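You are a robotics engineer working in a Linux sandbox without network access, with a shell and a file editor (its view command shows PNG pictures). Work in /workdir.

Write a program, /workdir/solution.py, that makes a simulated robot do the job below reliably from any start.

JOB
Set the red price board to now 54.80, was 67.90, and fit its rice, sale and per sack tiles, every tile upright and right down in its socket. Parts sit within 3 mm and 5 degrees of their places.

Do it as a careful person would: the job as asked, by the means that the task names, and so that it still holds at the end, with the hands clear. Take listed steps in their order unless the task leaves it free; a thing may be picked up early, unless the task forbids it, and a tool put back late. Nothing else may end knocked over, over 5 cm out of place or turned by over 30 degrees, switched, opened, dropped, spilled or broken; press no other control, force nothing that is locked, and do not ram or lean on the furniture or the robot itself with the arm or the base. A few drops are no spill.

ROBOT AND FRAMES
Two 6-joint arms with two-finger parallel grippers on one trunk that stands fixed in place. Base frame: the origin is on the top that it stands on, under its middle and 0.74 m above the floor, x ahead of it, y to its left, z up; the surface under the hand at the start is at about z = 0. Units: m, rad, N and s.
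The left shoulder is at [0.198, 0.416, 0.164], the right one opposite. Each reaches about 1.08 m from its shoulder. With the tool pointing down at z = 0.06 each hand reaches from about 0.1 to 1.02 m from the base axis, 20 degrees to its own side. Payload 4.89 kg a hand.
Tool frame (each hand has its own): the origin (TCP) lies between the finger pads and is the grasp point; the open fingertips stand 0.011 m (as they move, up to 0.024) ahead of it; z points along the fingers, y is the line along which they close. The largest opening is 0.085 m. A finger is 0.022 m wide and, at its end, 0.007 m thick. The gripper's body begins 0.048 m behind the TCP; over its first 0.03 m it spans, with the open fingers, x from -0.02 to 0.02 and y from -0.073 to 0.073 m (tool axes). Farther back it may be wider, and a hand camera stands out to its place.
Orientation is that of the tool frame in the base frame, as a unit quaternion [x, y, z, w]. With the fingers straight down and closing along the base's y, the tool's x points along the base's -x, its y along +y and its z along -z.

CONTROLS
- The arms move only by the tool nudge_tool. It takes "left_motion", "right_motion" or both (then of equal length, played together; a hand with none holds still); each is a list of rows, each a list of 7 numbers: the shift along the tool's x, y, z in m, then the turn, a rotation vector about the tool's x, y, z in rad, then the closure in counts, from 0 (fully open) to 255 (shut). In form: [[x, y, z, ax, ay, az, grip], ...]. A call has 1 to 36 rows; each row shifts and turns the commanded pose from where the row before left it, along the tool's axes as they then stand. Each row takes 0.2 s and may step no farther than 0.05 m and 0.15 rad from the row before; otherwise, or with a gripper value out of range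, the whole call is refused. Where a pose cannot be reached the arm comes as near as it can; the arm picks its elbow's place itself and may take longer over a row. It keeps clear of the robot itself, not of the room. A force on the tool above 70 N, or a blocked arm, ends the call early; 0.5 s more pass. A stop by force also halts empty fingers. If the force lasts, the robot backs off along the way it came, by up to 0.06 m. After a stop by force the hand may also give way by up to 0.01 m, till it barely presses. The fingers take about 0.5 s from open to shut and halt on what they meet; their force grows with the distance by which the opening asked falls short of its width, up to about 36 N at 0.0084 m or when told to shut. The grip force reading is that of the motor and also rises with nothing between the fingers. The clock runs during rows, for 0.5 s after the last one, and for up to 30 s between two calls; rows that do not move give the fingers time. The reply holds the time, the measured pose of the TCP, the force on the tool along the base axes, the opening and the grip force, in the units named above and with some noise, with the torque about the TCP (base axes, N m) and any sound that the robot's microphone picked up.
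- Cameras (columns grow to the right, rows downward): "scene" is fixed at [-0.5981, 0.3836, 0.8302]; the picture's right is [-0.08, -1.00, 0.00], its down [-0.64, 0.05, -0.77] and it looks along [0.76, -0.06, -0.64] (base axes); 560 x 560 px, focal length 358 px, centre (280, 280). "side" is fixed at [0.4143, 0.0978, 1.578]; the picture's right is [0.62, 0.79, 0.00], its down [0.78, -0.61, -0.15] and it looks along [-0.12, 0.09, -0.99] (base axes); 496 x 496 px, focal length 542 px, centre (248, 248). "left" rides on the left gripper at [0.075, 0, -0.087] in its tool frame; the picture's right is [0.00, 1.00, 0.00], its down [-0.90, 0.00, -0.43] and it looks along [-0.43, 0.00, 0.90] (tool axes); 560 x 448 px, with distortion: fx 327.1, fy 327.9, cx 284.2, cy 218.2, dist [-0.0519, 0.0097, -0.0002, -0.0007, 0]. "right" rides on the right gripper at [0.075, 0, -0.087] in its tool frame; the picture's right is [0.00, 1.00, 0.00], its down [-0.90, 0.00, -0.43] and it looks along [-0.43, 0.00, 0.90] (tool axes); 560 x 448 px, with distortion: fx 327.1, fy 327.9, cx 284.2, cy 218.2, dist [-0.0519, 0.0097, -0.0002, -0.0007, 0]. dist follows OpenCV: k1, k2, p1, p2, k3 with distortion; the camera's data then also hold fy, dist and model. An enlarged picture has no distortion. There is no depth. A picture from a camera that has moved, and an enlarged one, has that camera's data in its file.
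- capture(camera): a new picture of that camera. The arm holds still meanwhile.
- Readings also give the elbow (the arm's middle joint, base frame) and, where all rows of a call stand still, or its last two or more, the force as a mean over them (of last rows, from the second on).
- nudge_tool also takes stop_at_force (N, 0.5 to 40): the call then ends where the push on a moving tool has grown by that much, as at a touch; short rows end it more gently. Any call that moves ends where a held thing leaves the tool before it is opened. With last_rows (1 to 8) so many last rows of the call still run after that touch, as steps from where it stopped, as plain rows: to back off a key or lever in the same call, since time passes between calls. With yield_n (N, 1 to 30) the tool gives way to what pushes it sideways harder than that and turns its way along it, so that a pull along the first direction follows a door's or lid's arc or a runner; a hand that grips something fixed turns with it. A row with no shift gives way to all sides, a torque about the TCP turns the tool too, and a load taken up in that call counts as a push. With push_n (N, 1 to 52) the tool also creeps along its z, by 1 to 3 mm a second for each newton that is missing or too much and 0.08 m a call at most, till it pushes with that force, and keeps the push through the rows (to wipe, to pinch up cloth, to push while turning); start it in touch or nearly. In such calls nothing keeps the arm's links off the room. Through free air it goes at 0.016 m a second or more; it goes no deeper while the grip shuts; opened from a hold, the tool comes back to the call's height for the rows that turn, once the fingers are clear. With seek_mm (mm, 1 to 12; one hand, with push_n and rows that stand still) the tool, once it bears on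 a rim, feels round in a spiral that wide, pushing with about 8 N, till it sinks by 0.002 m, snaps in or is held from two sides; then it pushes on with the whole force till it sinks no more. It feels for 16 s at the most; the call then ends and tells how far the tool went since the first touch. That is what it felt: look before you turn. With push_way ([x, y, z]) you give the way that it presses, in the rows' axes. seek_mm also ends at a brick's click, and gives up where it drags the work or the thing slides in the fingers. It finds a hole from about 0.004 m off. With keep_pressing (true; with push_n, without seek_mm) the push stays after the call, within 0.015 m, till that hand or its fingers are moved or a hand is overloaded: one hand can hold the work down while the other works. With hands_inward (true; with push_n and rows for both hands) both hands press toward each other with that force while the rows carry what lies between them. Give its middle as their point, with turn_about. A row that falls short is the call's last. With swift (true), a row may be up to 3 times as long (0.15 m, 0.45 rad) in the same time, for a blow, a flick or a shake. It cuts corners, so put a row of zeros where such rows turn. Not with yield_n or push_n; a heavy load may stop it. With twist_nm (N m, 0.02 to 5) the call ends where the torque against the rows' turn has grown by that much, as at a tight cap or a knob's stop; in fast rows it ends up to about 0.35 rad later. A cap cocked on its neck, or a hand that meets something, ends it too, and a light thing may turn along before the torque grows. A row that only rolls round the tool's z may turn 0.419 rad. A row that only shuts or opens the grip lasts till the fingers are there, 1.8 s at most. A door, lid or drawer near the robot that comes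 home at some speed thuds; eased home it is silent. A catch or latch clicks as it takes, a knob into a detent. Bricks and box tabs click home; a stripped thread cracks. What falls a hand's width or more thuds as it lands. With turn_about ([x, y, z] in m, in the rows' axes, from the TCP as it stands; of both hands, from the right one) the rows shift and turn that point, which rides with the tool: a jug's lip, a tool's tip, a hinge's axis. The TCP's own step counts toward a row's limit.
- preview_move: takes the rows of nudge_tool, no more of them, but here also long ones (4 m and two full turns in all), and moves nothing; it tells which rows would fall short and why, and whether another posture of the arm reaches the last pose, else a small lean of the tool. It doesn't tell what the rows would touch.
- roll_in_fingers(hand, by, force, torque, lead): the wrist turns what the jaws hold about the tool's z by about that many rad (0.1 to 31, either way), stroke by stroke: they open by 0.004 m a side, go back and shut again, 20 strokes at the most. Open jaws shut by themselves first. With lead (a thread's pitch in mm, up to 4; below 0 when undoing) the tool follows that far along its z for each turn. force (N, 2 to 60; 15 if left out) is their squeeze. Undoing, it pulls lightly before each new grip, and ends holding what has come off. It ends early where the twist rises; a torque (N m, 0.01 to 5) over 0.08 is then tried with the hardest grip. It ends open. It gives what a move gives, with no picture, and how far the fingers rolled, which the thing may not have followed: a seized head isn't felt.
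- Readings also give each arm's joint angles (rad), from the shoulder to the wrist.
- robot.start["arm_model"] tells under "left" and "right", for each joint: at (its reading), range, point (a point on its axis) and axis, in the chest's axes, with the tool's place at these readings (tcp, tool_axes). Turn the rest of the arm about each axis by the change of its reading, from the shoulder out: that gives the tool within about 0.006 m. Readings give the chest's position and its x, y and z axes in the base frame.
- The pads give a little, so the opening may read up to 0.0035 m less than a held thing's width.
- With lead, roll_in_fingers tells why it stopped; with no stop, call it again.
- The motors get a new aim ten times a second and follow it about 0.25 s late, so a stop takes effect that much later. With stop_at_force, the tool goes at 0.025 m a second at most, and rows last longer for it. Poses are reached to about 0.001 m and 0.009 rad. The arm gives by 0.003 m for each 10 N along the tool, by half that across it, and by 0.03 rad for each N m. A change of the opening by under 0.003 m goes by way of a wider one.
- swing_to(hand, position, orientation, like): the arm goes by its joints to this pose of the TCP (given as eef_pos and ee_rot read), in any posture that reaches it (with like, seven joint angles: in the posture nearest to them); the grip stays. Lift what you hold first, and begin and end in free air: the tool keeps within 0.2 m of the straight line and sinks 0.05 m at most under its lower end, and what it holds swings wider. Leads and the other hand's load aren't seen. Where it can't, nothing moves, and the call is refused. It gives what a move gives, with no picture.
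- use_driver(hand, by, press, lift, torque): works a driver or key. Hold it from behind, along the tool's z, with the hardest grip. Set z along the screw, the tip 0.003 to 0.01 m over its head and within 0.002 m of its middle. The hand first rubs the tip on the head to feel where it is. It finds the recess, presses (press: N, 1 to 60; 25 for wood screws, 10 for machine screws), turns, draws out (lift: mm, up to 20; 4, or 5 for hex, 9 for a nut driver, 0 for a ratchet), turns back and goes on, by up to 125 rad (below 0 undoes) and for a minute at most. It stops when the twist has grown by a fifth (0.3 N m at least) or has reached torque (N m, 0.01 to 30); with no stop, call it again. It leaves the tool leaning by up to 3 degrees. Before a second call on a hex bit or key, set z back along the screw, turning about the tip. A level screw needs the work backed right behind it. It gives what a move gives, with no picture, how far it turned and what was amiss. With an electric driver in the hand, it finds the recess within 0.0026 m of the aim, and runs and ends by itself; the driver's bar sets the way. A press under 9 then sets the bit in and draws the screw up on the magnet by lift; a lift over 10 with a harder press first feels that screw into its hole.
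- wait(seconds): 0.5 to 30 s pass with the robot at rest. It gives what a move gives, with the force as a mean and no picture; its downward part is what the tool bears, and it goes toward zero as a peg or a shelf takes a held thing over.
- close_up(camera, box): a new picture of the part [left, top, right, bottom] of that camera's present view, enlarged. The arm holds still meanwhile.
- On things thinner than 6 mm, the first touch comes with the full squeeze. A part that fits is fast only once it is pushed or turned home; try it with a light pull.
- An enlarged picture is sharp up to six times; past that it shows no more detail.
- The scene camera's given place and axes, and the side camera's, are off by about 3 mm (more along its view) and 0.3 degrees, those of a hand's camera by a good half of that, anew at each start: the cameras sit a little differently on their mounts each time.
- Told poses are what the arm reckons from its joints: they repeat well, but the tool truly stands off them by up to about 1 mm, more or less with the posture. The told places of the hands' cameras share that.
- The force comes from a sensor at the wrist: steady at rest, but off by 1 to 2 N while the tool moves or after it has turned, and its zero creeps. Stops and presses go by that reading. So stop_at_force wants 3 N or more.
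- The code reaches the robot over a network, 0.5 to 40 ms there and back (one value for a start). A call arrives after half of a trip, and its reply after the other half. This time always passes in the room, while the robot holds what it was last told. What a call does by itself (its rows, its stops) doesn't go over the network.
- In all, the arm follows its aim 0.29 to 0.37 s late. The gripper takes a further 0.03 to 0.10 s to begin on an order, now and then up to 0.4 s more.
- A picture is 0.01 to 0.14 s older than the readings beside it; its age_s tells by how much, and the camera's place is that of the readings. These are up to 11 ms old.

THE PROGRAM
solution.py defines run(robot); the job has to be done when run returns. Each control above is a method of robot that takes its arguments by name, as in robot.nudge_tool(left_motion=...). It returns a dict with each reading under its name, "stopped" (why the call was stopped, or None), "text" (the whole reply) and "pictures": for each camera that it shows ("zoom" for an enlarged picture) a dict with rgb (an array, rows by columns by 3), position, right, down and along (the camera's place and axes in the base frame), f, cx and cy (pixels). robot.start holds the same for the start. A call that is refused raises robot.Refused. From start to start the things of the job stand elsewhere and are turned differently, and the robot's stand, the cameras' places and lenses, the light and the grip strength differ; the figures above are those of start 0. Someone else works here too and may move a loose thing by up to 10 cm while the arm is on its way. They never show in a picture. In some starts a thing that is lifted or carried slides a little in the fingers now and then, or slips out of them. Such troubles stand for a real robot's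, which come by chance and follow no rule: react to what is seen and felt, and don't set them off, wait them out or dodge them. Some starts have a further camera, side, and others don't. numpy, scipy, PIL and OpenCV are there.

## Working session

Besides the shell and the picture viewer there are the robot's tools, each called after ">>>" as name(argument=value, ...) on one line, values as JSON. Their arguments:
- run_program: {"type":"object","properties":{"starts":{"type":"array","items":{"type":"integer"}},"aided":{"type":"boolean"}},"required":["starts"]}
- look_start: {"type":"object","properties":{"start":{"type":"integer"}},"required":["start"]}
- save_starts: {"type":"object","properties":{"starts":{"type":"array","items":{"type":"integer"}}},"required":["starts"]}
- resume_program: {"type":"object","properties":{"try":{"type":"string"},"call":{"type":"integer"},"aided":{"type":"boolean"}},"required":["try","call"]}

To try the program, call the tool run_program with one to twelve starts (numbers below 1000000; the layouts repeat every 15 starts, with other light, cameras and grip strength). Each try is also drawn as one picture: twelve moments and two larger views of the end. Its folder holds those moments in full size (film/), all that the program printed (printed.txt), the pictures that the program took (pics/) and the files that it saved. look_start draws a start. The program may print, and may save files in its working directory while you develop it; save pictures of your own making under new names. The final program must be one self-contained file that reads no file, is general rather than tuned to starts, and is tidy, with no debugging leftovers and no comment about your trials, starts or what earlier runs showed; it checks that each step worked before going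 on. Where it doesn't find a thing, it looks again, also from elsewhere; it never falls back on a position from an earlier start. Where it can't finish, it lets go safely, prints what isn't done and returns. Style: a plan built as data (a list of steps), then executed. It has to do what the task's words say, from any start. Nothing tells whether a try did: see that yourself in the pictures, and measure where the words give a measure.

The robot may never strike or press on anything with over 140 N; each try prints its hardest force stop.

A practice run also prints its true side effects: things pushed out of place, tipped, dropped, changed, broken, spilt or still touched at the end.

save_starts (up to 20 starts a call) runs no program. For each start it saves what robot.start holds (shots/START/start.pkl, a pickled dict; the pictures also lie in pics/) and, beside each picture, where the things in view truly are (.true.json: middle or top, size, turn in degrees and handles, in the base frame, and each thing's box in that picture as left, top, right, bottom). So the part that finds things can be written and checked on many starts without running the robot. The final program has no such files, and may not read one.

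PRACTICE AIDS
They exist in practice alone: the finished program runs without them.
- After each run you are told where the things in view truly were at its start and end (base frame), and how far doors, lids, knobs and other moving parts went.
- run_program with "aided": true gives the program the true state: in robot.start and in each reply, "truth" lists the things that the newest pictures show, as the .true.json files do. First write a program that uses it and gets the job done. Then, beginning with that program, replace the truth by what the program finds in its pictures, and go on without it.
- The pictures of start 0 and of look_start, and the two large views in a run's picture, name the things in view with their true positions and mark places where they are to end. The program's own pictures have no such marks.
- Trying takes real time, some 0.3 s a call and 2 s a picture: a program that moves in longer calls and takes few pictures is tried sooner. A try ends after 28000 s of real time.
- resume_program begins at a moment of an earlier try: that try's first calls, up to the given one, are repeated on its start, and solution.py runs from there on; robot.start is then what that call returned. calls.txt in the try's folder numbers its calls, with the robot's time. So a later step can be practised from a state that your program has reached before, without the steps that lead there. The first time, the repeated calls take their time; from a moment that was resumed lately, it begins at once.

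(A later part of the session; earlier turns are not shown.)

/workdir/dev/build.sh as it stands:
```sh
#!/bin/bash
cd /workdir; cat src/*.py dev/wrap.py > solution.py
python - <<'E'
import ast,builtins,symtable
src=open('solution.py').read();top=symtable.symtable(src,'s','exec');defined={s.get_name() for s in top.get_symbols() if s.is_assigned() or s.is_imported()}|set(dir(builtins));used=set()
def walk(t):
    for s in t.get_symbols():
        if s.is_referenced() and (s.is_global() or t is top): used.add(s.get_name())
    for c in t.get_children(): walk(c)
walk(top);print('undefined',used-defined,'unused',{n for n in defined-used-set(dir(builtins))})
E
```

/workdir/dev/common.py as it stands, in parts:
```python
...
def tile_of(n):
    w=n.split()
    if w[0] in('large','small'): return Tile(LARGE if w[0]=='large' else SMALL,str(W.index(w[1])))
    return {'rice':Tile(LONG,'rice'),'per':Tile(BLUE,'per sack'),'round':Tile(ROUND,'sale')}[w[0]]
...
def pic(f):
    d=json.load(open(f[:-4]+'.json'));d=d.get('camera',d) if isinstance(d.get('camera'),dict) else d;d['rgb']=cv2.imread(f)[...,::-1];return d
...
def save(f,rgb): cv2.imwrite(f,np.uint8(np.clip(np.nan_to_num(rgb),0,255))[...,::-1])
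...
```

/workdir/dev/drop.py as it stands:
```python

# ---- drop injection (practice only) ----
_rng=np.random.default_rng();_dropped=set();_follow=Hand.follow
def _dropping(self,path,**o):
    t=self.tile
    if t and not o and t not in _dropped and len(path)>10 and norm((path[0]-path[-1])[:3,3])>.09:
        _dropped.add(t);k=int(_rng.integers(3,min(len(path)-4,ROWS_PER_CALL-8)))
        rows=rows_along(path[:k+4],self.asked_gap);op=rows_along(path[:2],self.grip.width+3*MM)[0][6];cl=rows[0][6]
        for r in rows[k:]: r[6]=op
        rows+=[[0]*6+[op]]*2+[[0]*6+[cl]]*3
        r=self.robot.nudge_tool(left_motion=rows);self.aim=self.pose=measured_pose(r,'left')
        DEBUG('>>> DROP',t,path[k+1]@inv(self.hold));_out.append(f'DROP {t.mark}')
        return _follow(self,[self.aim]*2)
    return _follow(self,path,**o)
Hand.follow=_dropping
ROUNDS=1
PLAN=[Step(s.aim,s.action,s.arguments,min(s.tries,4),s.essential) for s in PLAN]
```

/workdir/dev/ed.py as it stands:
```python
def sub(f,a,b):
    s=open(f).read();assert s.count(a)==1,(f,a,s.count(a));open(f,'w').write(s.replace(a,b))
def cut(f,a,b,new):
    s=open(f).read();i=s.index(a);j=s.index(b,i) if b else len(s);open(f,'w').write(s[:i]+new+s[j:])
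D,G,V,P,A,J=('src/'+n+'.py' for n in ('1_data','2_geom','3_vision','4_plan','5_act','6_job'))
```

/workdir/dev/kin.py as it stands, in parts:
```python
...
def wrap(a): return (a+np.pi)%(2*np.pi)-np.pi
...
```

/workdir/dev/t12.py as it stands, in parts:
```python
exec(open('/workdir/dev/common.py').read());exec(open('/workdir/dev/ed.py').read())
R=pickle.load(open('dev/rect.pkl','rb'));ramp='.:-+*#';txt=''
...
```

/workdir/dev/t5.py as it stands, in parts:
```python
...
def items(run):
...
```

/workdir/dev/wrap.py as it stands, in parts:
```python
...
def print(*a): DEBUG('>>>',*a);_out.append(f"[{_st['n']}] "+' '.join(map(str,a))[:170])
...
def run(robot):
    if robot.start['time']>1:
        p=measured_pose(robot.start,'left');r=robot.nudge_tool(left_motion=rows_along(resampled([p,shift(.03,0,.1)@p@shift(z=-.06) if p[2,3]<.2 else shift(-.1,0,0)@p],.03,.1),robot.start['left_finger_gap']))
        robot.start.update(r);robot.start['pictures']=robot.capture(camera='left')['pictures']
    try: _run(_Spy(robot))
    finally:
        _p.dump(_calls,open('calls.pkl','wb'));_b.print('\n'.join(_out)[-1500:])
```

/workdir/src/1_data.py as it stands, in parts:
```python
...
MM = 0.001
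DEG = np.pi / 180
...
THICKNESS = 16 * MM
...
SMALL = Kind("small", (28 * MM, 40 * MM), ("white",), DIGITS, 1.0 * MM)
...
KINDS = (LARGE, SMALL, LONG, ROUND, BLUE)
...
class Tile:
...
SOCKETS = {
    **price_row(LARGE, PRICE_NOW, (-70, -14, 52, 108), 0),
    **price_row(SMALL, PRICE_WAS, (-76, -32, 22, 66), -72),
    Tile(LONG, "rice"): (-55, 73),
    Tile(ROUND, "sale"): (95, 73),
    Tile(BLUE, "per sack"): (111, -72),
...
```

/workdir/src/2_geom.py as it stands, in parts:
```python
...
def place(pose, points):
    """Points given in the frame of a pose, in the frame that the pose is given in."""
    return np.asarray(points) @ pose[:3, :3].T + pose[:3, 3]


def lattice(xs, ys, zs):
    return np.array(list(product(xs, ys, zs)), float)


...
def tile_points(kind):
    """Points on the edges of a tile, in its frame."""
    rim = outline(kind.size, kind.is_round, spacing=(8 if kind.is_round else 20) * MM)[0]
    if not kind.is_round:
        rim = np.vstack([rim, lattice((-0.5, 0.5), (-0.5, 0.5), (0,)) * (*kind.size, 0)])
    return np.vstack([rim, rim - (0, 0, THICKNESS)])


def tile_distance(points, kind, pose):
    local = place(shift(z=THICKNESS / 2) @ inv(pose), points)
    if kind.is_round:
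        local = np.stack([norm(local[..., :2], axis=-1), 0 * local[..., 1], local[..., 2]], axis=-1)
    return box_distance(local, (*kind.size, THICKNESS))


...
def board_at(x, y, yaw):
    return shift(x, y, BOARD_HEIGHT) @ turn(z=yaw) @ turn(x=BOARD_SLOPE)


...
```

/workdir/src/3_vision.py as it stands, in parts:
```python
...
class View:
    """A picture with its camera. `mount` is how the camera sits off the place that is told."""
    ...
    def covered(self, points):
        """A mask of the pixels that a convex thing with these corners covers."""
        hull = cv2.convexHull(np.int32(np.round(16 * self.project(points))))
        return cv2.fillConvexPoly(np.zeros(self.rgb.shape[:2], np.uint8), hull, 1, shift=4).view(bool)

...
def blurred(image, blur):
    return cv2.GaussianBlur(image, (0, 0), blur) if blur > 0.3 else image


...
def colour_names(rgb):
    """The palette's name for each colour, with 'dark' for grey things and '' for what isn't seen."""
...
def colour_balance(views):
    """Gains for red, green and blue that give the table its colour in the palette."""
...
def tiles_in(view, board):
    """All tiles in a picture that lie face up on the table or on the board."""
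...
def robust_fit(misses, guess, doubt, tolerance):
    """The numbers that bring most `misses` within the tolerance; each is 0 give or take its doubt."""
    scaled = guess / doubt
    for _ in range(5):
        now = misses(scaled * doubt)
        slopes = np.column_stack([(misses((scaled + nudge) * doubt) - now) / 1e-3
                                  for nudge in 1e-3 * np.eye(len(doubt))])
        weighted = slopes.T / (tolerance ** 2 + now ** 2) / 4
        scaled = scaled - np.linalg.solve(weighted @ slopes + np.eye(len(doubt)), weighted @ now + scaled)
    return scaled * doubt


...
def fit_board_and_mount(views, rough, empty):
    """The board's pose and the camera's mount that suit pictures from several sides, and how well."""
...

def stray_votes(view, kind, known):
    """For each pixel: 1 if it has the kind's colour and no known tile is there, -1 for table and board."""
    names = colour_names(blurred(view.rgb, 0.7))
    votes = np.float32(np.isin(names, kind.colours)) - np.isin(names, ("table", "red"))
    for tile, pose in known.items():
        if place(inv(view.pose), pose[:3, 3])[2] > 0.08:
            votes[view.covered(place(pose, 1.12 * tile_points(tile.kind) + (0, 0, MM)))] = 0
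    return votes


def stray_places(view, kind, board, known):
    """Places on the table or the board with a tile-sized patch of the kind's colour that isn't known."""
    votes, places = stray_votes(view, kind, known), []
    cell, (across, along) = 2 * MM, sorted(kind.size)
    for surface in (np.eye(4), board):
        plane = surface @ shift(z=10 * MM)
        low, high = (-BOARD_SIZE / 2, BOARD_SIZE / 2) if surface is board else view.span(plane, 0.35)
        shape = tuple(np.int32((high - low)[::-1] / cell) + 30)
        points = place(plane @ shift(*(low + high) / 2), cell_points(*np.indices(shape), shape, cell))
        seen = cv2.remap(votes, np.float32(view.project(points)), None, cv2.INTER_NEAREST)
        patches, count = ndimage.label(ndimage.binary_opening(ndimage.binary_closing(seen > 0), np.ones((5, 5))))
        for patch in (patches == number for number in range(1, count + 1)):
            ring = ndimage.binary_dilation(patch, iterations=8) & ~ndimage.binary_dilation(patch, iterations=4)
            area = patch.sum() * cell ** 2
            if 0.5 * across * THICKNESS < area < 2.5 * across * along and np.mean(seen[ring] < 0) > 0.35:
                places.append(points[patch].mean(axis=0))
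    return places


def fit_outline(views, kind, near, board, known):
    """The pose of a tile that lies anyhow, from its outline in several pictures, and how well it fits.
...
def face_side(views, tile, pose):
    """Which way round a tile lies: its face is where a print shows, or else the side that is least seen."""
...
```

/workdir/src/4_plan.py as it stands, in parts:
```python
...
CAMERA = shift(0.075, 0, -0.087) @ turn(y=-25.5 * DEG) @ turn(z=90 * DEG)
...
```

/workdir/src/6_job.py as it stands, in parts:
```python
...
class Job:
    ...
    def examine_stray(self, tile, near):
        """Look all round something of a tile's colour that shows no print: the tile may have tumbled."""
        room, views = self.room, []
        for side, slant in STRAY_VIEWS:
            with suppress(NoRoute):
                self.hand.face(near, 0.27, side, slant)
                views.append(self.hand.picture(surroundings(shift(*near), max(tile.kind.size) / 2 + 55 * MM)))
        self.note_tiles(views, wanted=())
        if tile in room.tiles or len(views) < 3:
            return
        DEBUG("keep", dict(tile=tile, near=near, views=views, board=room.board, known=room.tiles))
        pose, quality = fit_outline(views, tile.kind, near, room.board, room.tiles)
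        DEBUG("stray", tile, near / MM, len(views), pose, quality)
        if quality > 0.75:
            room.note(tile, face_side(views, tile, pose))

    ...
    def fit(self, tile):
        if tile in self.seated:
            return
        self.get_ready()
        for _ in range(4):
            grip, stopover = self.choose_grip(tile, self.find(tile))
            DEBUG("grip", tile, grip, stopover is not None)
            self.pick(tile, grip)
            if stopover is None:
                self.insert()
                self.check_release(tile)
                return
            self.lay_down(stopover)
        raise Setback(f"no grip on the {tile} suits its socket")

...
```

```bash
cd /workdir && grep -v "sits\|  fit" runs/025_start33/log.txt | cut -c1-170
```

```text
[31 1407s] board @[291.3 501.5  58. ]/-90/20 [-0.2  0.5 -2.5 -0.5 -6.   1.4] 0.37
[31 1407s] >>> Trying to find the board and the tiles: the board isn't where it was thought to be
[58 1440s] board @[291.1 501.7  58. ]/-90/20 [ 0.1  0.4 -2.4 -1.  -6.6  4.2] 0.38
[58 1440s] >>> Trying to find the board and the tiles: the board isn't where it was thought to be
[85 1472s] board @[291.2 501.6  58. ]/-90/20 [ 0.1  0.5 -2.4 -0.6 -6.7  3. ] 0.37
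[85 1472s] >>> Trying to find the board and the tiles: the board isn't where it was thought to be
[115 1508s] board @[291.2 501.6  58. ]/-90/20 [-0.1  0.5 -2.3 -0.8 -6.   2.6] 0.38
[115 1508s] >>> Trying to find the board and the tiles: the board isn't where it was thought to be
[143 1542s] board @[291.3 501.5  58. ]/-90/20 [-0.4  0.5 -2.4 -0.5 -5.6  1.6] 0.38
[143 1542s] >>> Trying to find the board and the tiles: the board isn't where it was thought to be
[172 1577s] board @[291.2 501.5  58. ]/-90/20 [-0.3  0.4 -2.2 -0.6 -5.8  3.7] 0.41
[172 1577s] survey 0.69 12
[175 1588s] search large '5' tile None
[193 1622s] stray large '5' tile [263.6 756.6  10. ] 5 @[262.9 754.6  22.6]/88/18 0.99
[193 1622s] grip large '5' tile G(270,-128,5) True
[204 1648s]    ~ nudge_tool stopped in row 15 (left hand): the force on the tool changed by as much as was asked; the commanded pose now lies on the row's line, as far al
[204 1648s] laid @[368.5 814.4  28. ]/30/90 [ 0.6 -0.7 -1.1 -0.  -0.  -0.2]
[209 1657s] search large '5' tile None
[224 1685s] stray large '5' tile [376.  805.9  10. ] 5 @[378.1 800.2  27.8]/29/91 0.95
[224 1685s] grip large '5' tile G(270,-30,5) True
[235 1709s]    ~ nudge_tool stopped in row 15 (left hand): the force on the tool changed by as much as was asked; the commanded pose now lies on the row's line, as far al
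[235 1709s] laid @[342.5 867.5  16. ]/0/0 [ 0.2 -1.5  2.7 -0.2 -0.1 -0.2]
[237 1713s] grip large '5' tile G(0,20,5) False
[240 1717s] examine large '5' tile @[342.5 867.5  16. ]/0/0 [ -0.   -0.2   0.   -0.   -0.  179.6]
[240 1717s] >>> Trying to fit the large '5' tile: the large '5' tile lies otherwise than it did
[240 1717s] grip large '5' tile G(0,20,5) False
[244 1725s] examine large '5' tile @[342.5 867.3  16. ]/180/0 [-1.3 -0.2  0.   0.  -0.  -0.1]
[252 1738s] socket @[287.9 571.5  67.4]/-90/20 [-0.6 -0.9  0.4 -0.   0.   0. ] 1.00
[252 1738s] inhand large '5' tile @[276.1 635.7  99.9]/-90/20 [-0.5  0.4  0.  -0.  -1.6 -0.2]
[255 1745s]    ~ nudge_tool stopped in row 22 (left hand): the force on the tool changed by as much as was asked; the commanded pose now lies on the row's line, as far al
[255 1745s] touched @[286.8 572.2  67.5]/-90/20 [ 0.5  0.4  1.1 -0.1 -0.  -0.2]
[256 1748s]    ~force [-3.1, 0.3, 6.3]
[256 1748s] lowered @[286.8 572.2  67.5]/-90/20 [ 0.3  0.6  0.5  0.2 -1.2 -0.2]
[260 1753s] released @[286.8 572.2  67.4]/-90/20 [ 0.1 -0.5  0.1 -0.1 -1.  -0.1]
[263 1757s] search small '7' tile None
[278 1781s] stray small '7' tile [397.6 361.8 107.8] 5 @[354.2 413.   84.8]/-139/87 -0.00
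[294 1816s] stray small '7' tile [422.6 684.5  10. ] 5 @[381.8 628.4  24.1]/-29/89 -0.11
[297 1820s] search small '7' tile None
[313 1852s] stray small '7' tile [398.  648.2 107.8] 5 @[350.1 612.9  85.8]/-104/85 0.00
[316 1856s] search small '7' tile None
[333 1888s] stray small '7' tile [240.7 617.7  50.6] 5 @[287.3 580.5  56.9]/146/88 0.00
[350 1920s] stray small '7' tile [231.5 979.7  10. ] 5 @[ 194.1 1016.9   25.2]/28/22 0.59
[353 1926s] search small '7' tile None
[356 1930s] search small '7' tile None
[359 1934s] search small '7' tile None
[362 1938s] search small '7' tile None
[377 1961s] stray small '7' tile [239.  346.1  10. ] 5 @[237.9 331.6  19.6]/24/91 0.94
[377 1961s] grip small '7' tile G(270,-128,5) True
[387 1984s]    ~force [3.3, 3.5, 3.0]
[388 1986s]    ~force [3.5, 3.0, 3.3]
[389 1988s]    ~force [3.6, 3.7, 3.3]
[390 1992s]    ~ nudge_tool stopped in row 14 (left hand): the force on the tool changed by as much as was asked; the commanded pose now lies on the row's line, as far al
[390 1992s] laid @[185.6 203.5  20. ]/120/90 [-0.8 -1.  -1.6  0.2  0.1  0.2]
[395 2002s] search small '7' tile None
[406 2022s]    ~force [-2.9, -3.6, -3.8]
[410 2026s] stray small '7' tile [198.3 210.9  10. ] 5 @[203.9 214.3  19.8]/120/88 0.82
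[410 2026s] grip small '7' tile G(90,46,5) True
[414 2033s]    ~force [-3.4, -2.9, -2.4]
[421 2048s]    ~ nudge_tool stopped in row 14 (left hand): the force on the tool changed by as much as was asked; the commanded pose now lies on the row's line, as far al
[421 2048s] laid @[132.5 207.5  16. ]/100/0 [ 0.4 -0.8 -1.1  0.2  0.   0.1]
[423 2052s] grip small '7' tile G(0,42,5) False
[426 2057s] examine small '7' tile @[132.5 207.5  16. ]/100/0 [   0.7   -2.4   -0.    -0.     0.  -179.9]
[426 2057s] >>> Trying to fit the small '7' tile: the small '7' tile lies otherwise than it did
[426 2057s] grip small '7' tile G(270,35,5) False
[429 2061s] examine small '7' tile @[134.8 208.6  16. ]/-80/0 [-1.   0.8  0.   0.   0.   0. ]
[437 2073s] socket @[219.2 534.2  42.8]/-90/20 [ 0.8  1.  -0.5  0.   0.  -0.1] 0.97
[437 2073s] inhand small '7' tile @[267.  534.3  97.3]/-90/20 [-1.4 -0.5 -4.1  2.2  0.1 -0.3]
[440 2081s]    ~ nudge_tool stopped in row 25 (left hand): the force on the tool changed by as much as was asked; the commanded pose now lies on the row's line, as far al
[440 2081s] touched @[220.3 533.4  42.6]/-90/20 [-0.5  0.2  0.3  0.1  0.2  0.1]
[441 2084s]    ~force [-2.7, -1.3, 7.1]
[441 2084s] lowered @[220.3 533.4  42.6]/-90/20 [-0.6  0.2  0.1  0.3 -0.2  0.1]
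[445 2089s] released @[220.3 533.4  42.8]/-90/20 [-0.4 -0.6  0.5  0.8  2.  -0.1]
[448 2091s] search small '0' tile None
[463 2115s] stray small '0' tile [398.8 360.1 107.8] 5 @[355.4 411.   85.6]/-148/88 -0.02
[479 2149s] stray small '0' tile [401.7 648.3 108.7] 5 @[351.6 612.9  85.9]/-104/83 0.00
[482 2152s] search small '0' tile None
[485 2157s] search small '0' tile None
[502 2188s] stray small '0' tile [227.8 981.2  10. ] 5 @[ 182.9 1015.6   18. ]/87/14 0.60
[505 2194s] search small '0' tile None
[508 2198s] search small '0' tile None
[512 2203s] search small '0' tile None
[515 2207s] search small '0' tile None
[530 2231s] stray small '0' tile [117.5 265.3  10. ] 5 @[117.1 264.4  16. ]/-148/5 0.93
[530 2231s] grip small '0' tile G(0,-128,5) True
[541 2258s]    ~ nudge_tool stopped in row 15 (left hand): the force on the tool changed by as much as was asked; the commanded pose now lies on the row's line, as far al
[541 2258s] laid @[ 34.5 207.5  14. ]/-0/90 [-1.2 -0.  -0.7 -0.1 -0.1  0.1]
[547 2271s] search small '0' tile None
[558 2287s]    ~force [-3.1, -2.9, -3.6]
[562 2291s] stray small '0' tile [ 41.1 209.1  10. ] 5 @[ 33.1 209.1  12.6]/17/93 0.85
[562 2291s] grip small '0' tile G(0,46,5) True
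[573 2313s]    ~ nudge_tool stopped in row 14 (left hand): the force on the tool changed by as much as was asked; the commanded pose now lies on the row's line, as far al
[573 2313s] laid @[-17.5 207.5  16. ]/120/0 [-1.4  0.1  1.1 -0.  -0.2  0.1]
[575 2317s] grip small '0' tile G(270,48,5) False
[578 2322s] examine small '0' tile @[-17.5 207.5  16. ]/120/0 [-0.7 -0.3 -0.  -0.  -0.   0.9]
[586 2337s] socket @[220.2 435.4  42.8]/-90/20 [-0.4  0.2 -0.1  0.   0.   0. ] 0.84
[586 2337s] inhand small '0' tile @[269.2 434.6  96.7]/-90/20 [-1.5  1.4 -0.4  0.2 -0.   0.1]
[589 2345s]    ~ nudge_tool stopped in row 22 (left hand): the force on the tool changed by as much as was asked; the commanded pose now lies on the row's line, as far al
[589 2345s] touched @[220.4 435.8  42.8]/-90/20 [ 0.4 -0.2  0.8 -0.3 -0.1 -0.1]
[590 2348s]    ~force [-2.8, -0.5, 7.9]
[590 2348s] lowered @[220.4 435.8  42.8]/-90/20 [ 0.3 -0.2  0.6 -0.3 -0.1 -0.1]
[594 2353s] released @[220.4 435.8  42.8]/-90/20 [ 0.1 -0.4  0.3 -0.  -0.1 -0.1]
[606 2367s] board @[290.9 501.9  58. ]/-90/20 [-0.2 -1.  -2.8 -4.3 -5.1  0.9] 0.82
[608 2374s] >>> The board reads now 54.80, was 67.90, and all its tiles are in.
```

View /workdir/runs/025_start33/film.png

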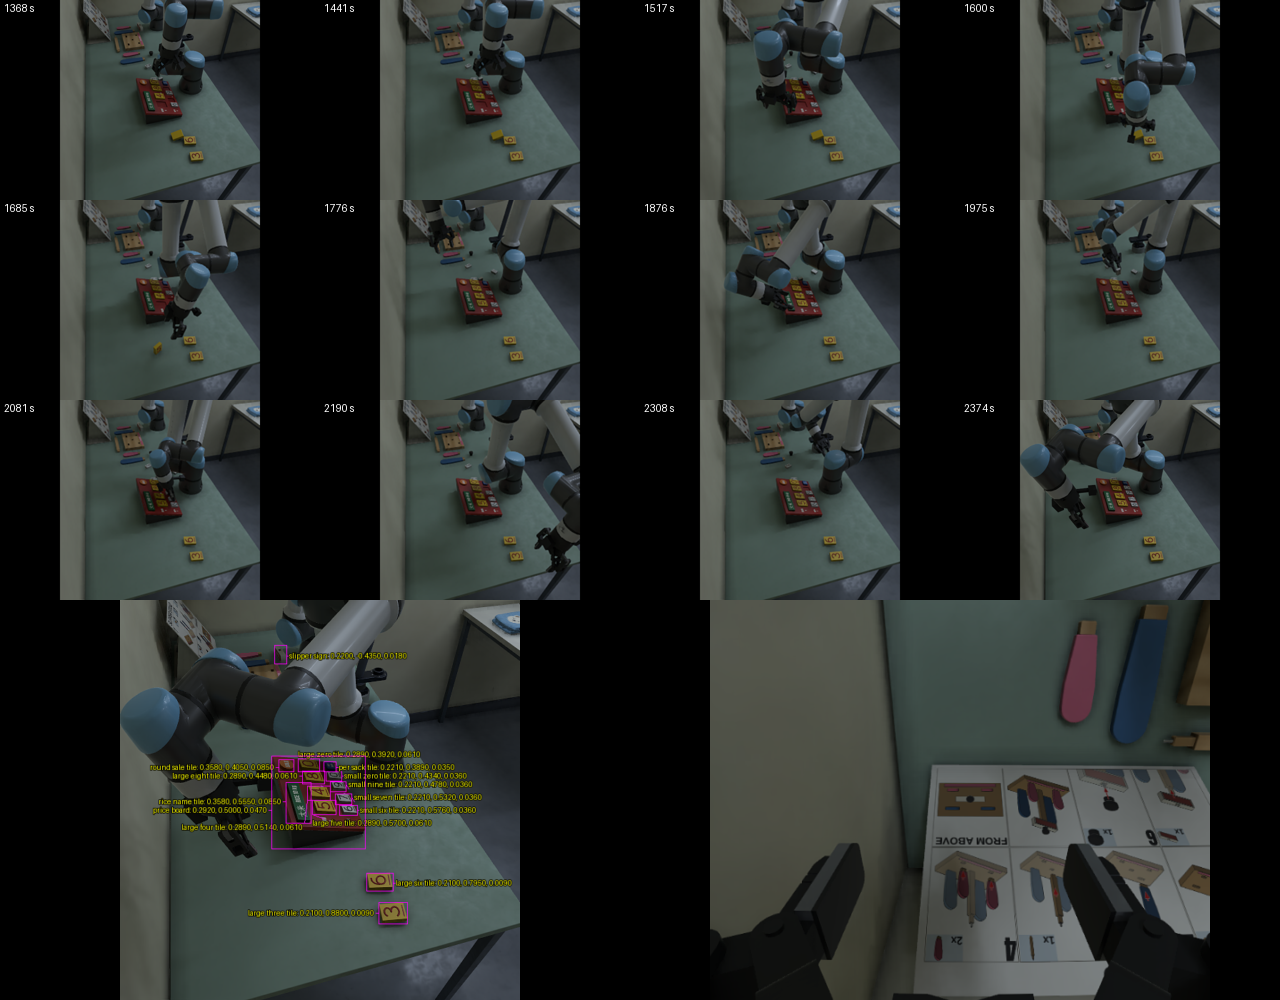

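```bash
cd /workdir && ls runs/025_start33/pics | tr '\n' ' ' | cut -c1-1500; cat dev/common.py; cat dev/mont.py
```

```text
1017_left.json 1017_left.png 1022_left.json 1022_left.png 1025_left.json 1025_left.png 1028_left.json 1028_left.png 1031_left.json 1031_left.png 1035_left.json 1035_left.png 1038_zoom.json 1038_zoom.png 1041_zoom.json 1041_zoom.png 1045_zoom.json 1045_zoom.png 1048_zoom.json 1048_zoom.png 1051_left.json 1051_left.png 1054_left.json 1054_left.png 1057_left.json 1057_left.png 1060_left.json 1060_left.png 1063_left.json 1063_left.png 1066_zoom.json 1066_zoom.png 1069_zoom.json 1069_zoom.png 1072_zoom.json 1072_zoom.png 1075_zoom.json 1075_zoom.png 1079_left.json 1079_left.png 1082_left.json 1082_left.png 1085_left.json 1085_left.png 1088_left.json 1088_left.png 1091_left.json 1091_left.png 1094_zoom.json 1094_zoom.png 1097_zoom.json 1097_zoom.png 1100_zoom.json 1100_zoom.png 1103_zoom.json 1103_zoom.png 1108_left.json 1108_left.png 1112_left.json 1112_left.png 1115_left.json 1115_left.png 1118_left.json 1118_left.png 1121_left.json 1121_left.png 1124_zoom.json 1124_zoom.png 1127_zoom.json 1127_zoom.png 1130_zoom.json 1130_zoom.png 1133_zoom.json 1133_zoom.png 1136_left.json 1136_left.png 1140_left.json 1140_left.png 1143_left.json 1143_left.png 1146_left.json 1146_left.png 1150_left.json 1150_left.png 1153_zoom.json 1153_zoom.png 1156_zoom.json 1156_zoom.png 1159_zoom.json 1159_zoom.png 1162_zoom.json 1162_zoom.png 1165_left.json 1165_left.png 1169_left.json 1169_left.png 1172_left.json 1172_left.png 1176_left.json 1176_left.png 1179_left.json 1179_left.png 1182_zoom.json 1182_z
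import pickle,time,glob,sys,json,os
exec(''.join(open(f).read() for f in sorted(glob.glob('/workdir/src/*.py'))))
np.set_printoptions(linewidth=200,suppress=True,precision=2)
L=pickle.load(open('/workdir/dev/layouts.pkl','rb'));I=np.eye(4);one=np.ones(3)
W='zero one two three four five six seven eight nine'.split()
def tile_of(n):
    w=n.split()
    if w[0] in('large','small'): return Tile(LARGE if w[0]=='large' else SMALL,str(W.index(w[1])))
    return {'rice':Tile(LONG,'rice'),'per':Tile(BLUE,'per sack'),'round':Tile(ROUND,'sale')}[w[0]]
def dyof(k): return 0.1 if k%15 in (2,3,4,5,7,9,14) else 0
def truth(k):
    dy=dyof(k);T={n:(t['centre'],t['yaw']) for n,t in L[k%15].items() if 'tile' in n}
    for n,c,y in (('large three tile',[.21,.78+dy],-100),('large six tile',[.21,.695+dy],-102),('small one tile',[.275,.2+dy],-98),('small two tile',[.275,.055+dy],-65)): T[n]=(c,y)
    return {tile_of(n):shift(*c[:2],THICKNESS)@turn(z=y*DEG) for n,(c,y) in T.items()}
def pic(f):
    d=json.load(open(f[:-4]+'.json'));d=d.get('camera',d) if isinstance(d.get('camera'),dict) else d;d['rgb']=cv2.imread(f)[...,::-1];return d
def err(a,b): return step_between(a,b)*np.repeat([1e3,1/DEG],3)
def save(f,rgb): cv2.imwrite(f,np.uint8(np.clip(np.nan_to_num(rgb),0,255))[...,::-1])
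def DEBUG(*a): pass
import sys,cv2,numpy as np
# usage: mont.py out cols width files...
out,cols,w=sys.argv[1],int(sys.argv[2]),int(sys.argv[3])
ims=[cv2.imread(f) for f in sys.argv[4:]]
ims=[cv2.resize(x,(w,int(w*x.shape[0]/x.shape[1])),interpolation=cv2.INTER_CUBIC if w>x.shape[1] else cv2.INTER_AREA) for x in ims]
h=max(x.shape[0] for x in ims)
ims=[cv2.copyMakeBorder(x,0,h-x.shape[0],0,0,0) for x in ims]
while len(ims)%cols: ims.append(ims[0]*0)
cv2.imwrite(out,np.vstack([np.hstack(ims[i:i+cols]) for i in range(0,len(ims),cols)]))
```

```bash
cd /workdir && cat > dev/ts1.py <<'E'
exec(open('/workdir/dev/common.py').read())
KN={k.name:k for k in KINDS}
def load(f):
    d=pickle.load(open(f,'rb'));vs=[]
    for x in d['views']:
        v=View.__new__(View);v.__dict__=dict(x);v.rgb=np.float32(v.rgb);vs.append(v)
    d['views']=vs;d['tile']=Tile(KN[d['tile'][0]],d['tile'][1]);d['known']={Tile(KN[a],b):p for (a,b),p in d['known'].items()};return d
if __name__=='__main__':
    rows=[]
    for f in sys.argv[2:]:
        d=load(f);t=d['tile'];t0=time.time()
        pose,q=fit_outline(d['views'],t.kind,d['near'],d['board'],d['known']);pose=face_side(d['views'],t,pose)
        tr=[(x['centre'],x.get('yaw')) for n,x in d['truth'].items() if 'tile' in n and tile_of(n)==t]
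        print(f[-30:],t,round(q,2),place(pose,[0,0,-THICKNESS/2])*1e3,pose[:3,2],pose[:3,0],tr,round(time.time()-t0,1))
        a=[];b=[]
        for v in d['views']:
            im=np.uint8(np.clip(v.rgb*1.3,0,255));m=v.covered(place(pose,tile_points(t.kind)))
            cv2.drawContours(im,cv2.findContours(np.uint8(m),cv2.RETR_LIST,cv2.CHAIN_APPROX_NONE)[0],-1,(255,0,255),2)
            vo=np.uint8(127+120*stray_votes(v,t.kind,d['known']))
            a.append(cv2.resize(im,(200,200),interpolation=cv2.INTER_AREA));b.append(cv2.resize(np.dstack([vo]*3),(100,100),interpolation=cv2.INTER_AREA))
        while len(a)<5:a.append(a[0]*0)
        while len(b)<6:b.append(b[0]*0)
        rows.append(np.hstack(a+[np.vstack([np.hstack(b[:3]),np.hstack(b[3:])])]))
    save(sys.argv[1],np.vstack(rows))
E
python dev/ts1.py view/s1.png runs/025_start33/stray{193,224,377,410,530,562}.pkl; python dev/mont.py view/s2.png 3 420 runs/025_start33/pics/{1216,1250,1269}_left.png
```

```text
runs/025_start33/stray193.pkl large '5' tile 0.99 [260.48 754.82  14.99] [-0.3   0.03 -0.95] [0.03 1.   0.02] [([0.26, 0.753, 0.015], -92.0)] 1.1
runs/025_start33/stray224.pkl large '5' tile 0.95 [374.18 807.19  27.84] [-0.49  0.87  0.01] [0.87 0.49 0.  ] [([0.373, 0.806, 0.028], -150.0)] 0.9
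runs/025_start33/stray377.pkl small '7' tile 0.94 [234.6  338.93  19.73] [-0.41  0.91  0.02] [0.91 0.41 0.02] [([0.233, 0.338, 0.02], -158.0)] 1.0
runs/025_start33/stray410.pkl small '7' tile 0.82 [196.98 210.26  19.5 ] [-0.87 -0.5  -0.03] [-0.5   0.87  0.  ] [([0.195, 0.208, 0.02], -60.0)] 0.8
runs/025_start33/stray530.pkl small '0' tile 0.93 [117.72 264.75   8.  ] [ 0.08  0.04 -1.  ] [-0.84 -0.53 -0.09] [([0.116, 0.263, 0.008], 33.0)] 0.8
runs/025_start33/stray562.pkl small '0' tile 0.85 [ 41.04 209.14  13.  ] [-1.   -0.   -0.05] [ 0.05  0.02 -1.  ] [([0.039, 0.208, 0.014], 176.0)] 0.8[ WARN:0@0.006] global loadsave.cpp:275 findDecoder imread_('runs/025_start33/pics/1216_left.png'): can't open/read file: check file path/integrity
[ WARN:0@0.006] global loadsave.cpp:275 findDecoder imread_('runs/025_start33/pics/1250_left.png'): can't open/read file: check file path/integrity
[ WARN:0@0.006] global loadsave.cpp:275 findDecoder imread_('runs/025_start33/pics/1269_left.png'): can't open/read file: check file path/integrity
Traceback (most recent call last):
  File "/workdir/dev/mont.py", line 5, in <module>
    ims=[cv2.resize(x,(w,int(w*x.shape[0]/x.shape[1])),interpolation=cv2.INTER_CUBIC if w>x.shape[1] else cv2.INTER_AREA) for x in ims]
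                               ^^^^^^^
AttributeError: 'NoneType' object has no attribute 'shape'
```

View /workdir/view/s1.png

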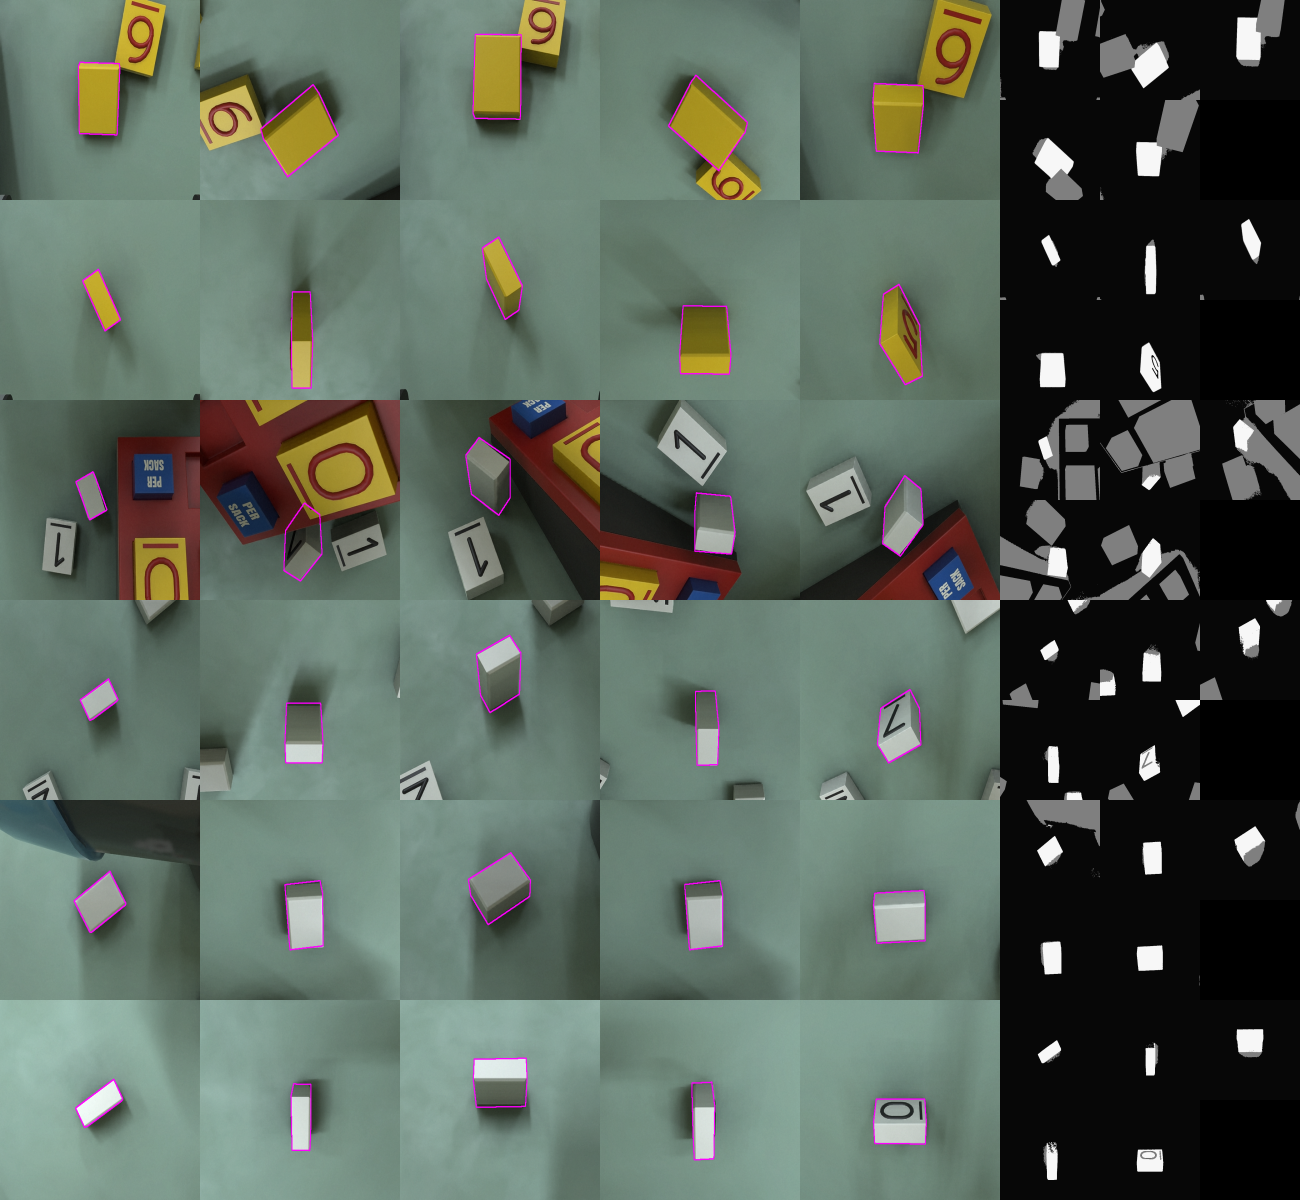

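View /workdir/view/s2.png

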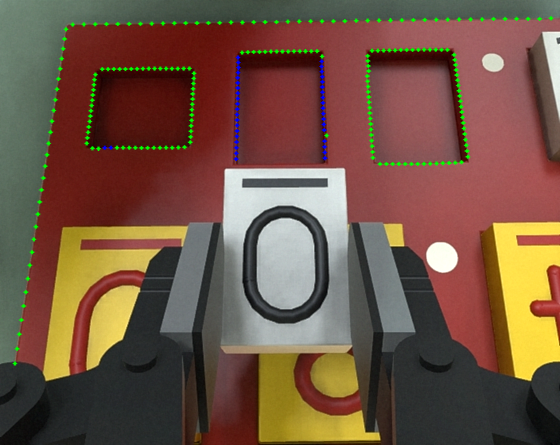

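```bash
cd /workdir && ls runs/025_start33/pics | grep left.png | sort -n | tail -22 | tr '\n' ' '; F=$(ls runs/025_start33/pics | grep left.png | sort -n | tail -17 | head -3 | sed 's#^#runs/025_start33/pics/#'); echo $F; python dev/mont.py view/s2.png 3 420 $F
```

```text
1169_left.png 1172_left.png 1176_left.png 1179_left.png 1194_left.png 1229_left.png 1284_left.png 1319_left.png 1338_left.png 1376_left.png 1379_left.png 1382_left.png 1385_left.png 1419_left.png 1473_left.png 1507_left.png 1510_left.png 1531_left.png 1534_left.png 1538_left.png 1541_left.png 1573_left.png runs/025_start33/pics/1229_left.png runs/025_start33/pics/1284_left.png runs/025_start33/pics/1319_left.png
```

View /workdir/view/s2.png

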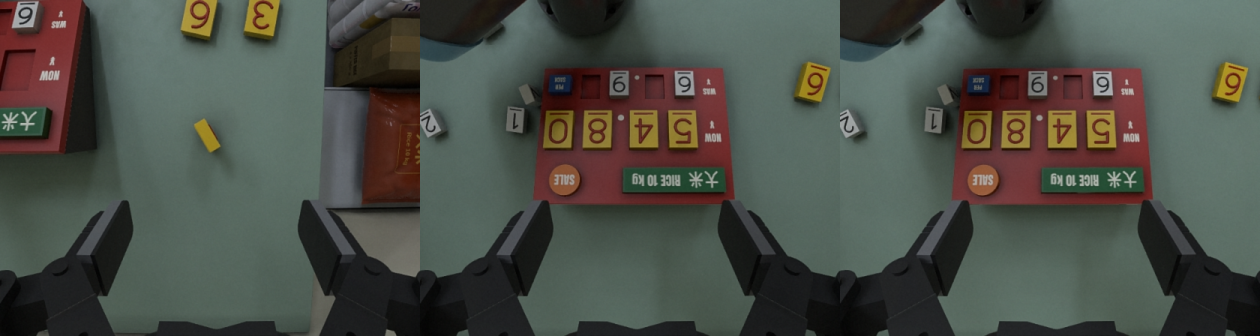

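```bash
cd /workdir && python - <<'E'
exec(open('dev/ed.py').read())
cut(V,"def stray_votes","def stray_places",'''def stray_votes(view, kind, known):
    """For each pixel: 1 if it has the kind's colour and nothing known is there, -1 for table and board."""
    names = colour_names(blurred(view.rgb, 0.7))
    names[names == "wall"] = "white"
    votes = np.float32(np.isin(names, kind.colours)) - np.isin(names, ("table", "red"))
    for tile, pose in known.items():
        if place(inv(view.pose), pose[:3, 3])[2] > 0.08:
            votes[view.covered(place(pose, 1.12 * tile_points(tile.kind) + (0, 0, MM)))] = 0
    for side in (-1, 1):
        finger = lattice((-14, 14), (40 * side, 54 * side), (-30, 14)) * MM
        votes[view.covered(place(view.told @ inv(CAMERA), finger))] = 0
    return votes


''')
sub(J,"        if quality > 0.75:\n","        if quality > 0.75 and tile_distance(near, tile.kind, pose) < 15 * MM:\n")
E
python dev/ts1.py view/s1.png runs/025_start33/stray{377,410,530,562,350,502}.pkl
cat > dev/tb1.py <<'E'
exec(open('/workdir/dev/common.py').read())
for run,ids in (('025_start33',(1038,1041,1045,1048)),):
  vs=[View(pic(f'runs/{run}/pics/{i}_zoom.png'),I,one) for i in ids]
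  g=colour_balance([View(pic(f),I,one) for f in sorted(glob.glob(f'runs/{run}/pics/*_left.png'))[:5]])
  for v in vs:v.rgb*=g
  for b in ((.291,.5,-90),(.291,.5,90),(.291,.5,0),(.311,.5,-90),(.291,.52,-90),(.291,.556,-90),(.291,.5,-80)):
    for e in (list(SOCKETS),[]):
      bb,m,q=fit_board_and_mount(vs,board_at(b[0],b[1],b[2]*DEG),e);print(b,len(e),bb[:2,3]*1e3,round(q,2))
  board=board_at(.2912,.5015,-90*DEG)
  for i in (1284,1338,1376,1379,1382,1385):
    v=View(pic(f'runs/{run}/pics/{i}_left.png'),I,g)
    kn={s.tile:s.pose for s in tiles_in(v,board)}
    print(i,np.array(stray_places(v,SMALL,board,kn))*1e3)
E
python dev/tb1.py
```

```text
runs/025_start33/stray377.pkl small '7' tile 0.9 [234.84 339.1   18.81] [-0.39  0.92  0.03] [-0.92 -0.39 -0.05] [([0.233, 0.338, 0.02], -158.0)] 1.4
runs/025_start33/stray410.pkl small '7' tile 0.81 [197.09 210.24  19.42] [-0.87 -0.5  -0.03] [-0.5   0.87  0.  ] [([0.195, 0.208, 0.02], -60.0)] 0.9
runs/025_start33/stray530.pkl small '0' tile 0.91 [117.46 265.17   8.  ] [ 0.08  0.07 -0.99] [0.84 0.53 0.11] [([0.116, 0.263, 0.008], 33.0)] 0.9
runs/025_start33/stray562.pkl small '0' tile 0.81 [ 41.11 209.14  13.  ] [-1.   -0.   -0.07] [ 0.07  0.02 -1.  ] [([0.039, 0.208, 0.014], 176.0)] 0.8
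runs/025_start33/stray350.pkl small '7' tile 0.59 [ 195.46 1020.07   19.43] [-0.07  0.37 -0.93] [0.87 0.49 0.13] [([0.233, 0.338, 0.02], -158.0)] 1.2
runs/025_start33/stray502.pkl small '0' tile 0.61 [ 179.64 1013.14   10.57] [-0.04  0.48 -0.88] [ 0.03 -0.88 -0.48] [] 1.2
(0.291, 0.5, -90) 11 [291.35 501.55] 0.37
(0.291, 0.5, -90) 0 [291.25 501.64] 0.77
(0.291, 0.5, 90) 11 [290.71 502.04] 0.06
(0.291, 0.5, 90) 0 [292.36 501.63] 0.12
(0.291, 0.5, 0) 11 [291.41 500.24] 0.04
(0.291, 0.5, 0) 0 [282.6  500.61] 0.03
(0.311, 0.5, -90) 11 [310.39 501.93] 0.15
(0.311, 0.5, -90) 0 [305.25 502.11] 0.37
(0.291, 0.52, -90) 11 [290.57 520.61] 0.2
(0.291, 0.52, -90) 0 [290.54 522.55] 0.5
(0.291, 0.556, -90) 11 [290.5  556.39] 0.21
(0.291, 0.556, -90) 0 [290.36 554.94] 0.49
(0.291, 0.5, -80) 11 [291.79 501.61] 0.12
(0.291, 0.5, -80) 0 [291.25 501.64] 0.77
1284 [[301.56 634.83  10.  ]
 [231.78 329.63  10.  ]
 [300.   615.5   71.84]
 [236.98 346.02  48.91]]
1338 [[219.82 981.03  10.  ]]
1376 [[275.35 592.01  10.  ]
 [388.5  566.8   10.  ]
 [307.51 626.5   74.58]]
1379 [[279.37 647.42  10.  ]
 [402.71 551.93  10.  ]
 [395.3  510.84  10.  ]
 [277.15 157.7   10.  ]
 [403.96 514.5  109.68]
 [305.16 610.    73.72]]
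1382 [[ 280.63  308.01   10.  ]
 [ 285.95  161.36   10.  ]
 [ 288.71   66.13   10.  ]
 [ 409.36 -135.43   10.  ]]
1385 [[235.48 350.24  10.  ]
 [116.96 266.98  10.  ]
 [-19.94  34.42  10.  ]]
```

```bash
cd /workdir && python - <<'E'
exec(open('dev/ed.py').read())
sub(J,"quality > 0.75 and","quality > 0.68 and")
sub(J,"        for _ in range(4):\n            grip, stopover","        for _ in range(5):\n            grip, stopover")
sub('dev/wrap.py',"        robot.start.update(r);","        global fit_board_and_mount;_f=fit_board_and_mount;fit_board_and_mount=lambda *a:(lambda b,m,q:(b,m,q+.12))(*_f(*a))\n        robot.start.update(r);")
E
dev/build.sh
```

```text
undefined set() unused {'_tb'}
```

>>> resume_program(try="023_start35", call=749, aided=true)

```text
start 35: the program ran to its end; ended at 1603 s after 280 calls; force stops 0; side effects: none; picture: runs/026_start35/film.png
truly, at the start (base frame, m): large five tile middle [0.281, 0.8, 0.009], turned -6.0 degrees; large four tile middle [0.297, 0.699, 0.009], turned -110.0 degrees; large eight tile middle [0.144, 0.683, 0.009], turned -156.0 degrees; large zero tile middle [0.427, 0.894, 0.009], turned -122.0 degrees; small six tile middle [0.387, 0.292, 0.009], turned -100.0 degrees; small seven tile middle [0.059, 0.263, 0.009], turned 69.0 degrees; small nine tile middle [0.237, 0.097, 0.009], turned -73.0 degrees; small zero tile middle [0.174, 0.271, 0.009], turned 148.0 degrees; rice name tile middle [0.403, 0.73, 0.008], turned 56.0 degrees; per sack tile middle [0.305, 0.245, 0.008], turned -89.0 degrees; round sale tile middle [0.473, 0.3, 0.008], turned -79.0 degrees; short tongue middle [0.365, -0.03, 0.006], turned -90.0 degrees; long tongue middle [0.37, 0.055, 0.006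], turned -90.0 degrees; large three tile middle [0.21, 0.88, 0.009], turned -100.0 degrees; large six tile middle [0.21, 0.795, 0.009], turned -102.0 degrees; stand post middle [0.455, -0.211, 0.009], turned -180.0 degrees
truly, at the end (base frame, m): large five tile middle [0.289, 0.57, 0.061], turned -90.0 degrees; large four tile middle [0.289, 0.514, 0.061], turned -90.0 degrees; large eight tile middle [0.289, 0.448, 0.061], turned -90.0 degrees; large zero tile middle [0.289, 0.392, 0.061], turned -90.0 degrees; small six tile middle [0.221, 0.576, 0.036], turned -90.0 degrees; small seven tile middle [0.221, 0.532, 0.036], turned -90.0 degrees; small nine tile middle [0.221, 0.478, 0.036], turned -90.0 degrees; small zero tile middle [0.221, 0.434, 0.036], turned -90.0 degrees; rice name tile middle [0.358, 0.555, 0.085], turned -90.0 degrees; per sack tile middle [0.221, 0.389, 0.035], turned -90.0 degrees; round sale tile middle [0.358, 0.405, 0.085], turned -90.0 degrees; large six tile middle [0.21, 0.795, 0.009], turned -102.0 degrees; large three tile middle [0.21, 0.88, 0.009], turned -100.0 degrees; price board middle [0.292, 0.5, 0.047], turned -90.0 degrees; slipper sign middle [0.22, -0.435, 0.018], turned -84.0 degrees
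[225] Trying to fit the small '9' tile: the small '9' tile lies otherwise than it did
[278] The board reads now 54.80, was 67.90, and all its tiles are in.
```

```bash
cd /workdir && grep -v "sits\|  fit\|~\|touched\|socket\|inhand\|lowered" runs/026_start35/log.txt | cut -c1-140
```

```text
[30 1150s] board @[291.7 499.6  58. ]/-90/20 [ 1.1 -0.6 -2.4 -2.9  2.3  0.2] 0.55
[30 1150s] survey 0.69 13
[33 1162s] search large '5' tile None
[48 1191s] stray large '5' tile [284.5 644.8  66.1] 5 @[292.3 663.4  31.9]/107/73 0.59
[65 1222s] stray large '5' tile [285.3 667.8  10. ] 5 @[287.7 649.   19.4]/80/91 0.98
[65 1222s] grip large '5' tile G(0,136,5) True
[76 1246s] laid @[380.5 747.5  20. ]/-0/90 [ 0.1  0.  -0.9 -0.1 -0.2 -0.2]
[81 1256s] search large '5' tile None
[96 1284s] stray large '5' tile [373.4 746.6  10. ] 5 @[365.4 747.3  19.5]/180/90 0.90
[96 1284s] grip large '5' tile G(0,40,5) True
[107 1310s] laid @[432.5 807.5  16. ]/0/0 [-1.2 -0.4  1.5  0.3  0.  -0. ]
[109 1314s] grip large '5' tile G(0,20,5) False
[112 1316s] examine large '5' tile @[432.5 807.5  16. ]/0/0 [-0.5  0.2  0.   0.  -0.  -0.4]
[128 1344s] released @[287.6 570.5  67.4]/-90/20 [ 0.3 -0.   0.9 -0.1 -0.9 -0.1]
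[131 1348s] search small '9' tile None
[147 1378s] stray small '9' tile [301.8 631.3  10. ] 5 @[294.9 623.8  60.5]/-122/25 0.34
[162 1403s] stray small '9' tile [346.8 347.7  88.8] 5 @[368.3 320.7  37.4]/109/110 0.25
[177 1428s] stray small '9' tile [359.3 312.1  10. ] 5 @[357.3 315.1  15.8]/-146/1 0.91
[177 1428s] grip small '9' tile G(270,-128,5) True
[189 1453s] laid @[455.6 293.5  20. ]/120/90 [-0.3 -0.9 -1.5 -0.  -0.1  0.1]
[194 1463s] search small '9' tile None
[209 1488s] stray small '9' tile [466.4 299.1  10. ] 5 @[459.  294.1  18.7]/-59/92 0.86
[209 1488s] grip small '9' tile G(270,46,5) True
[220 1510s] laid @[462.5 237.5  16. ]/0/0 [ 0.2  1.7  0.2  0.   0.1 -0.1]
[222 1514s] grip small '9' tile G(270,42,5) False
[225 1516s] examine small '9' tile @[462.5 237.5  16. ]/0/0 [  1.5   4.   -0.   -0.   -0.  179.7]
[225 1516s] >>> Trying to fit the small '9' tile: the small '9' tile lies otherwise than it did
[225 1516s] grip small '9' tile G(270,42,5) False
[228 1522s] examine small '9' tile @[464.  241.5  16. ]/180/0 [ 0.9  1.5 -0.   0.   0.   0. ]
[245 1551s] released @[220.7 477.3  42.8]/-90/20 [-0.1 -0.3  0.1 -2.6  1.6 -0.3]
[245 1551s] grip round 'sale' tile G(255,20,5) False
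[248 1555s] examine round 'sale' tile @[415.7 392.2  16. ]/-84/0 [ 0.4  0.2  0.   0.   0.  -0. ]
[264 1580s] released @[356.1 404.3  92.4]/-90/20 [ 0.3 -0.2  0.8 -0.7  0.3 -0.1]
[276 1595s] board @[291.7 499.8  58. ]/-90/20 [ 1.6 -1.1 -2.6 -4.1  1.3 -0.8] 0.96
[278 1603s] >>> The board reads now 54.80, was 67.90, and all its tiles are in.
```

```bash
cd /workdir && cp -r src dev/src_026 && sed -i 's/min(s.tries,4)/min(s.tries,6)/' dev/drop.py && dev/build.sh && cat dev/drop.py >> solution.py
```

```text
undefined set() unused {'_tb'}
```

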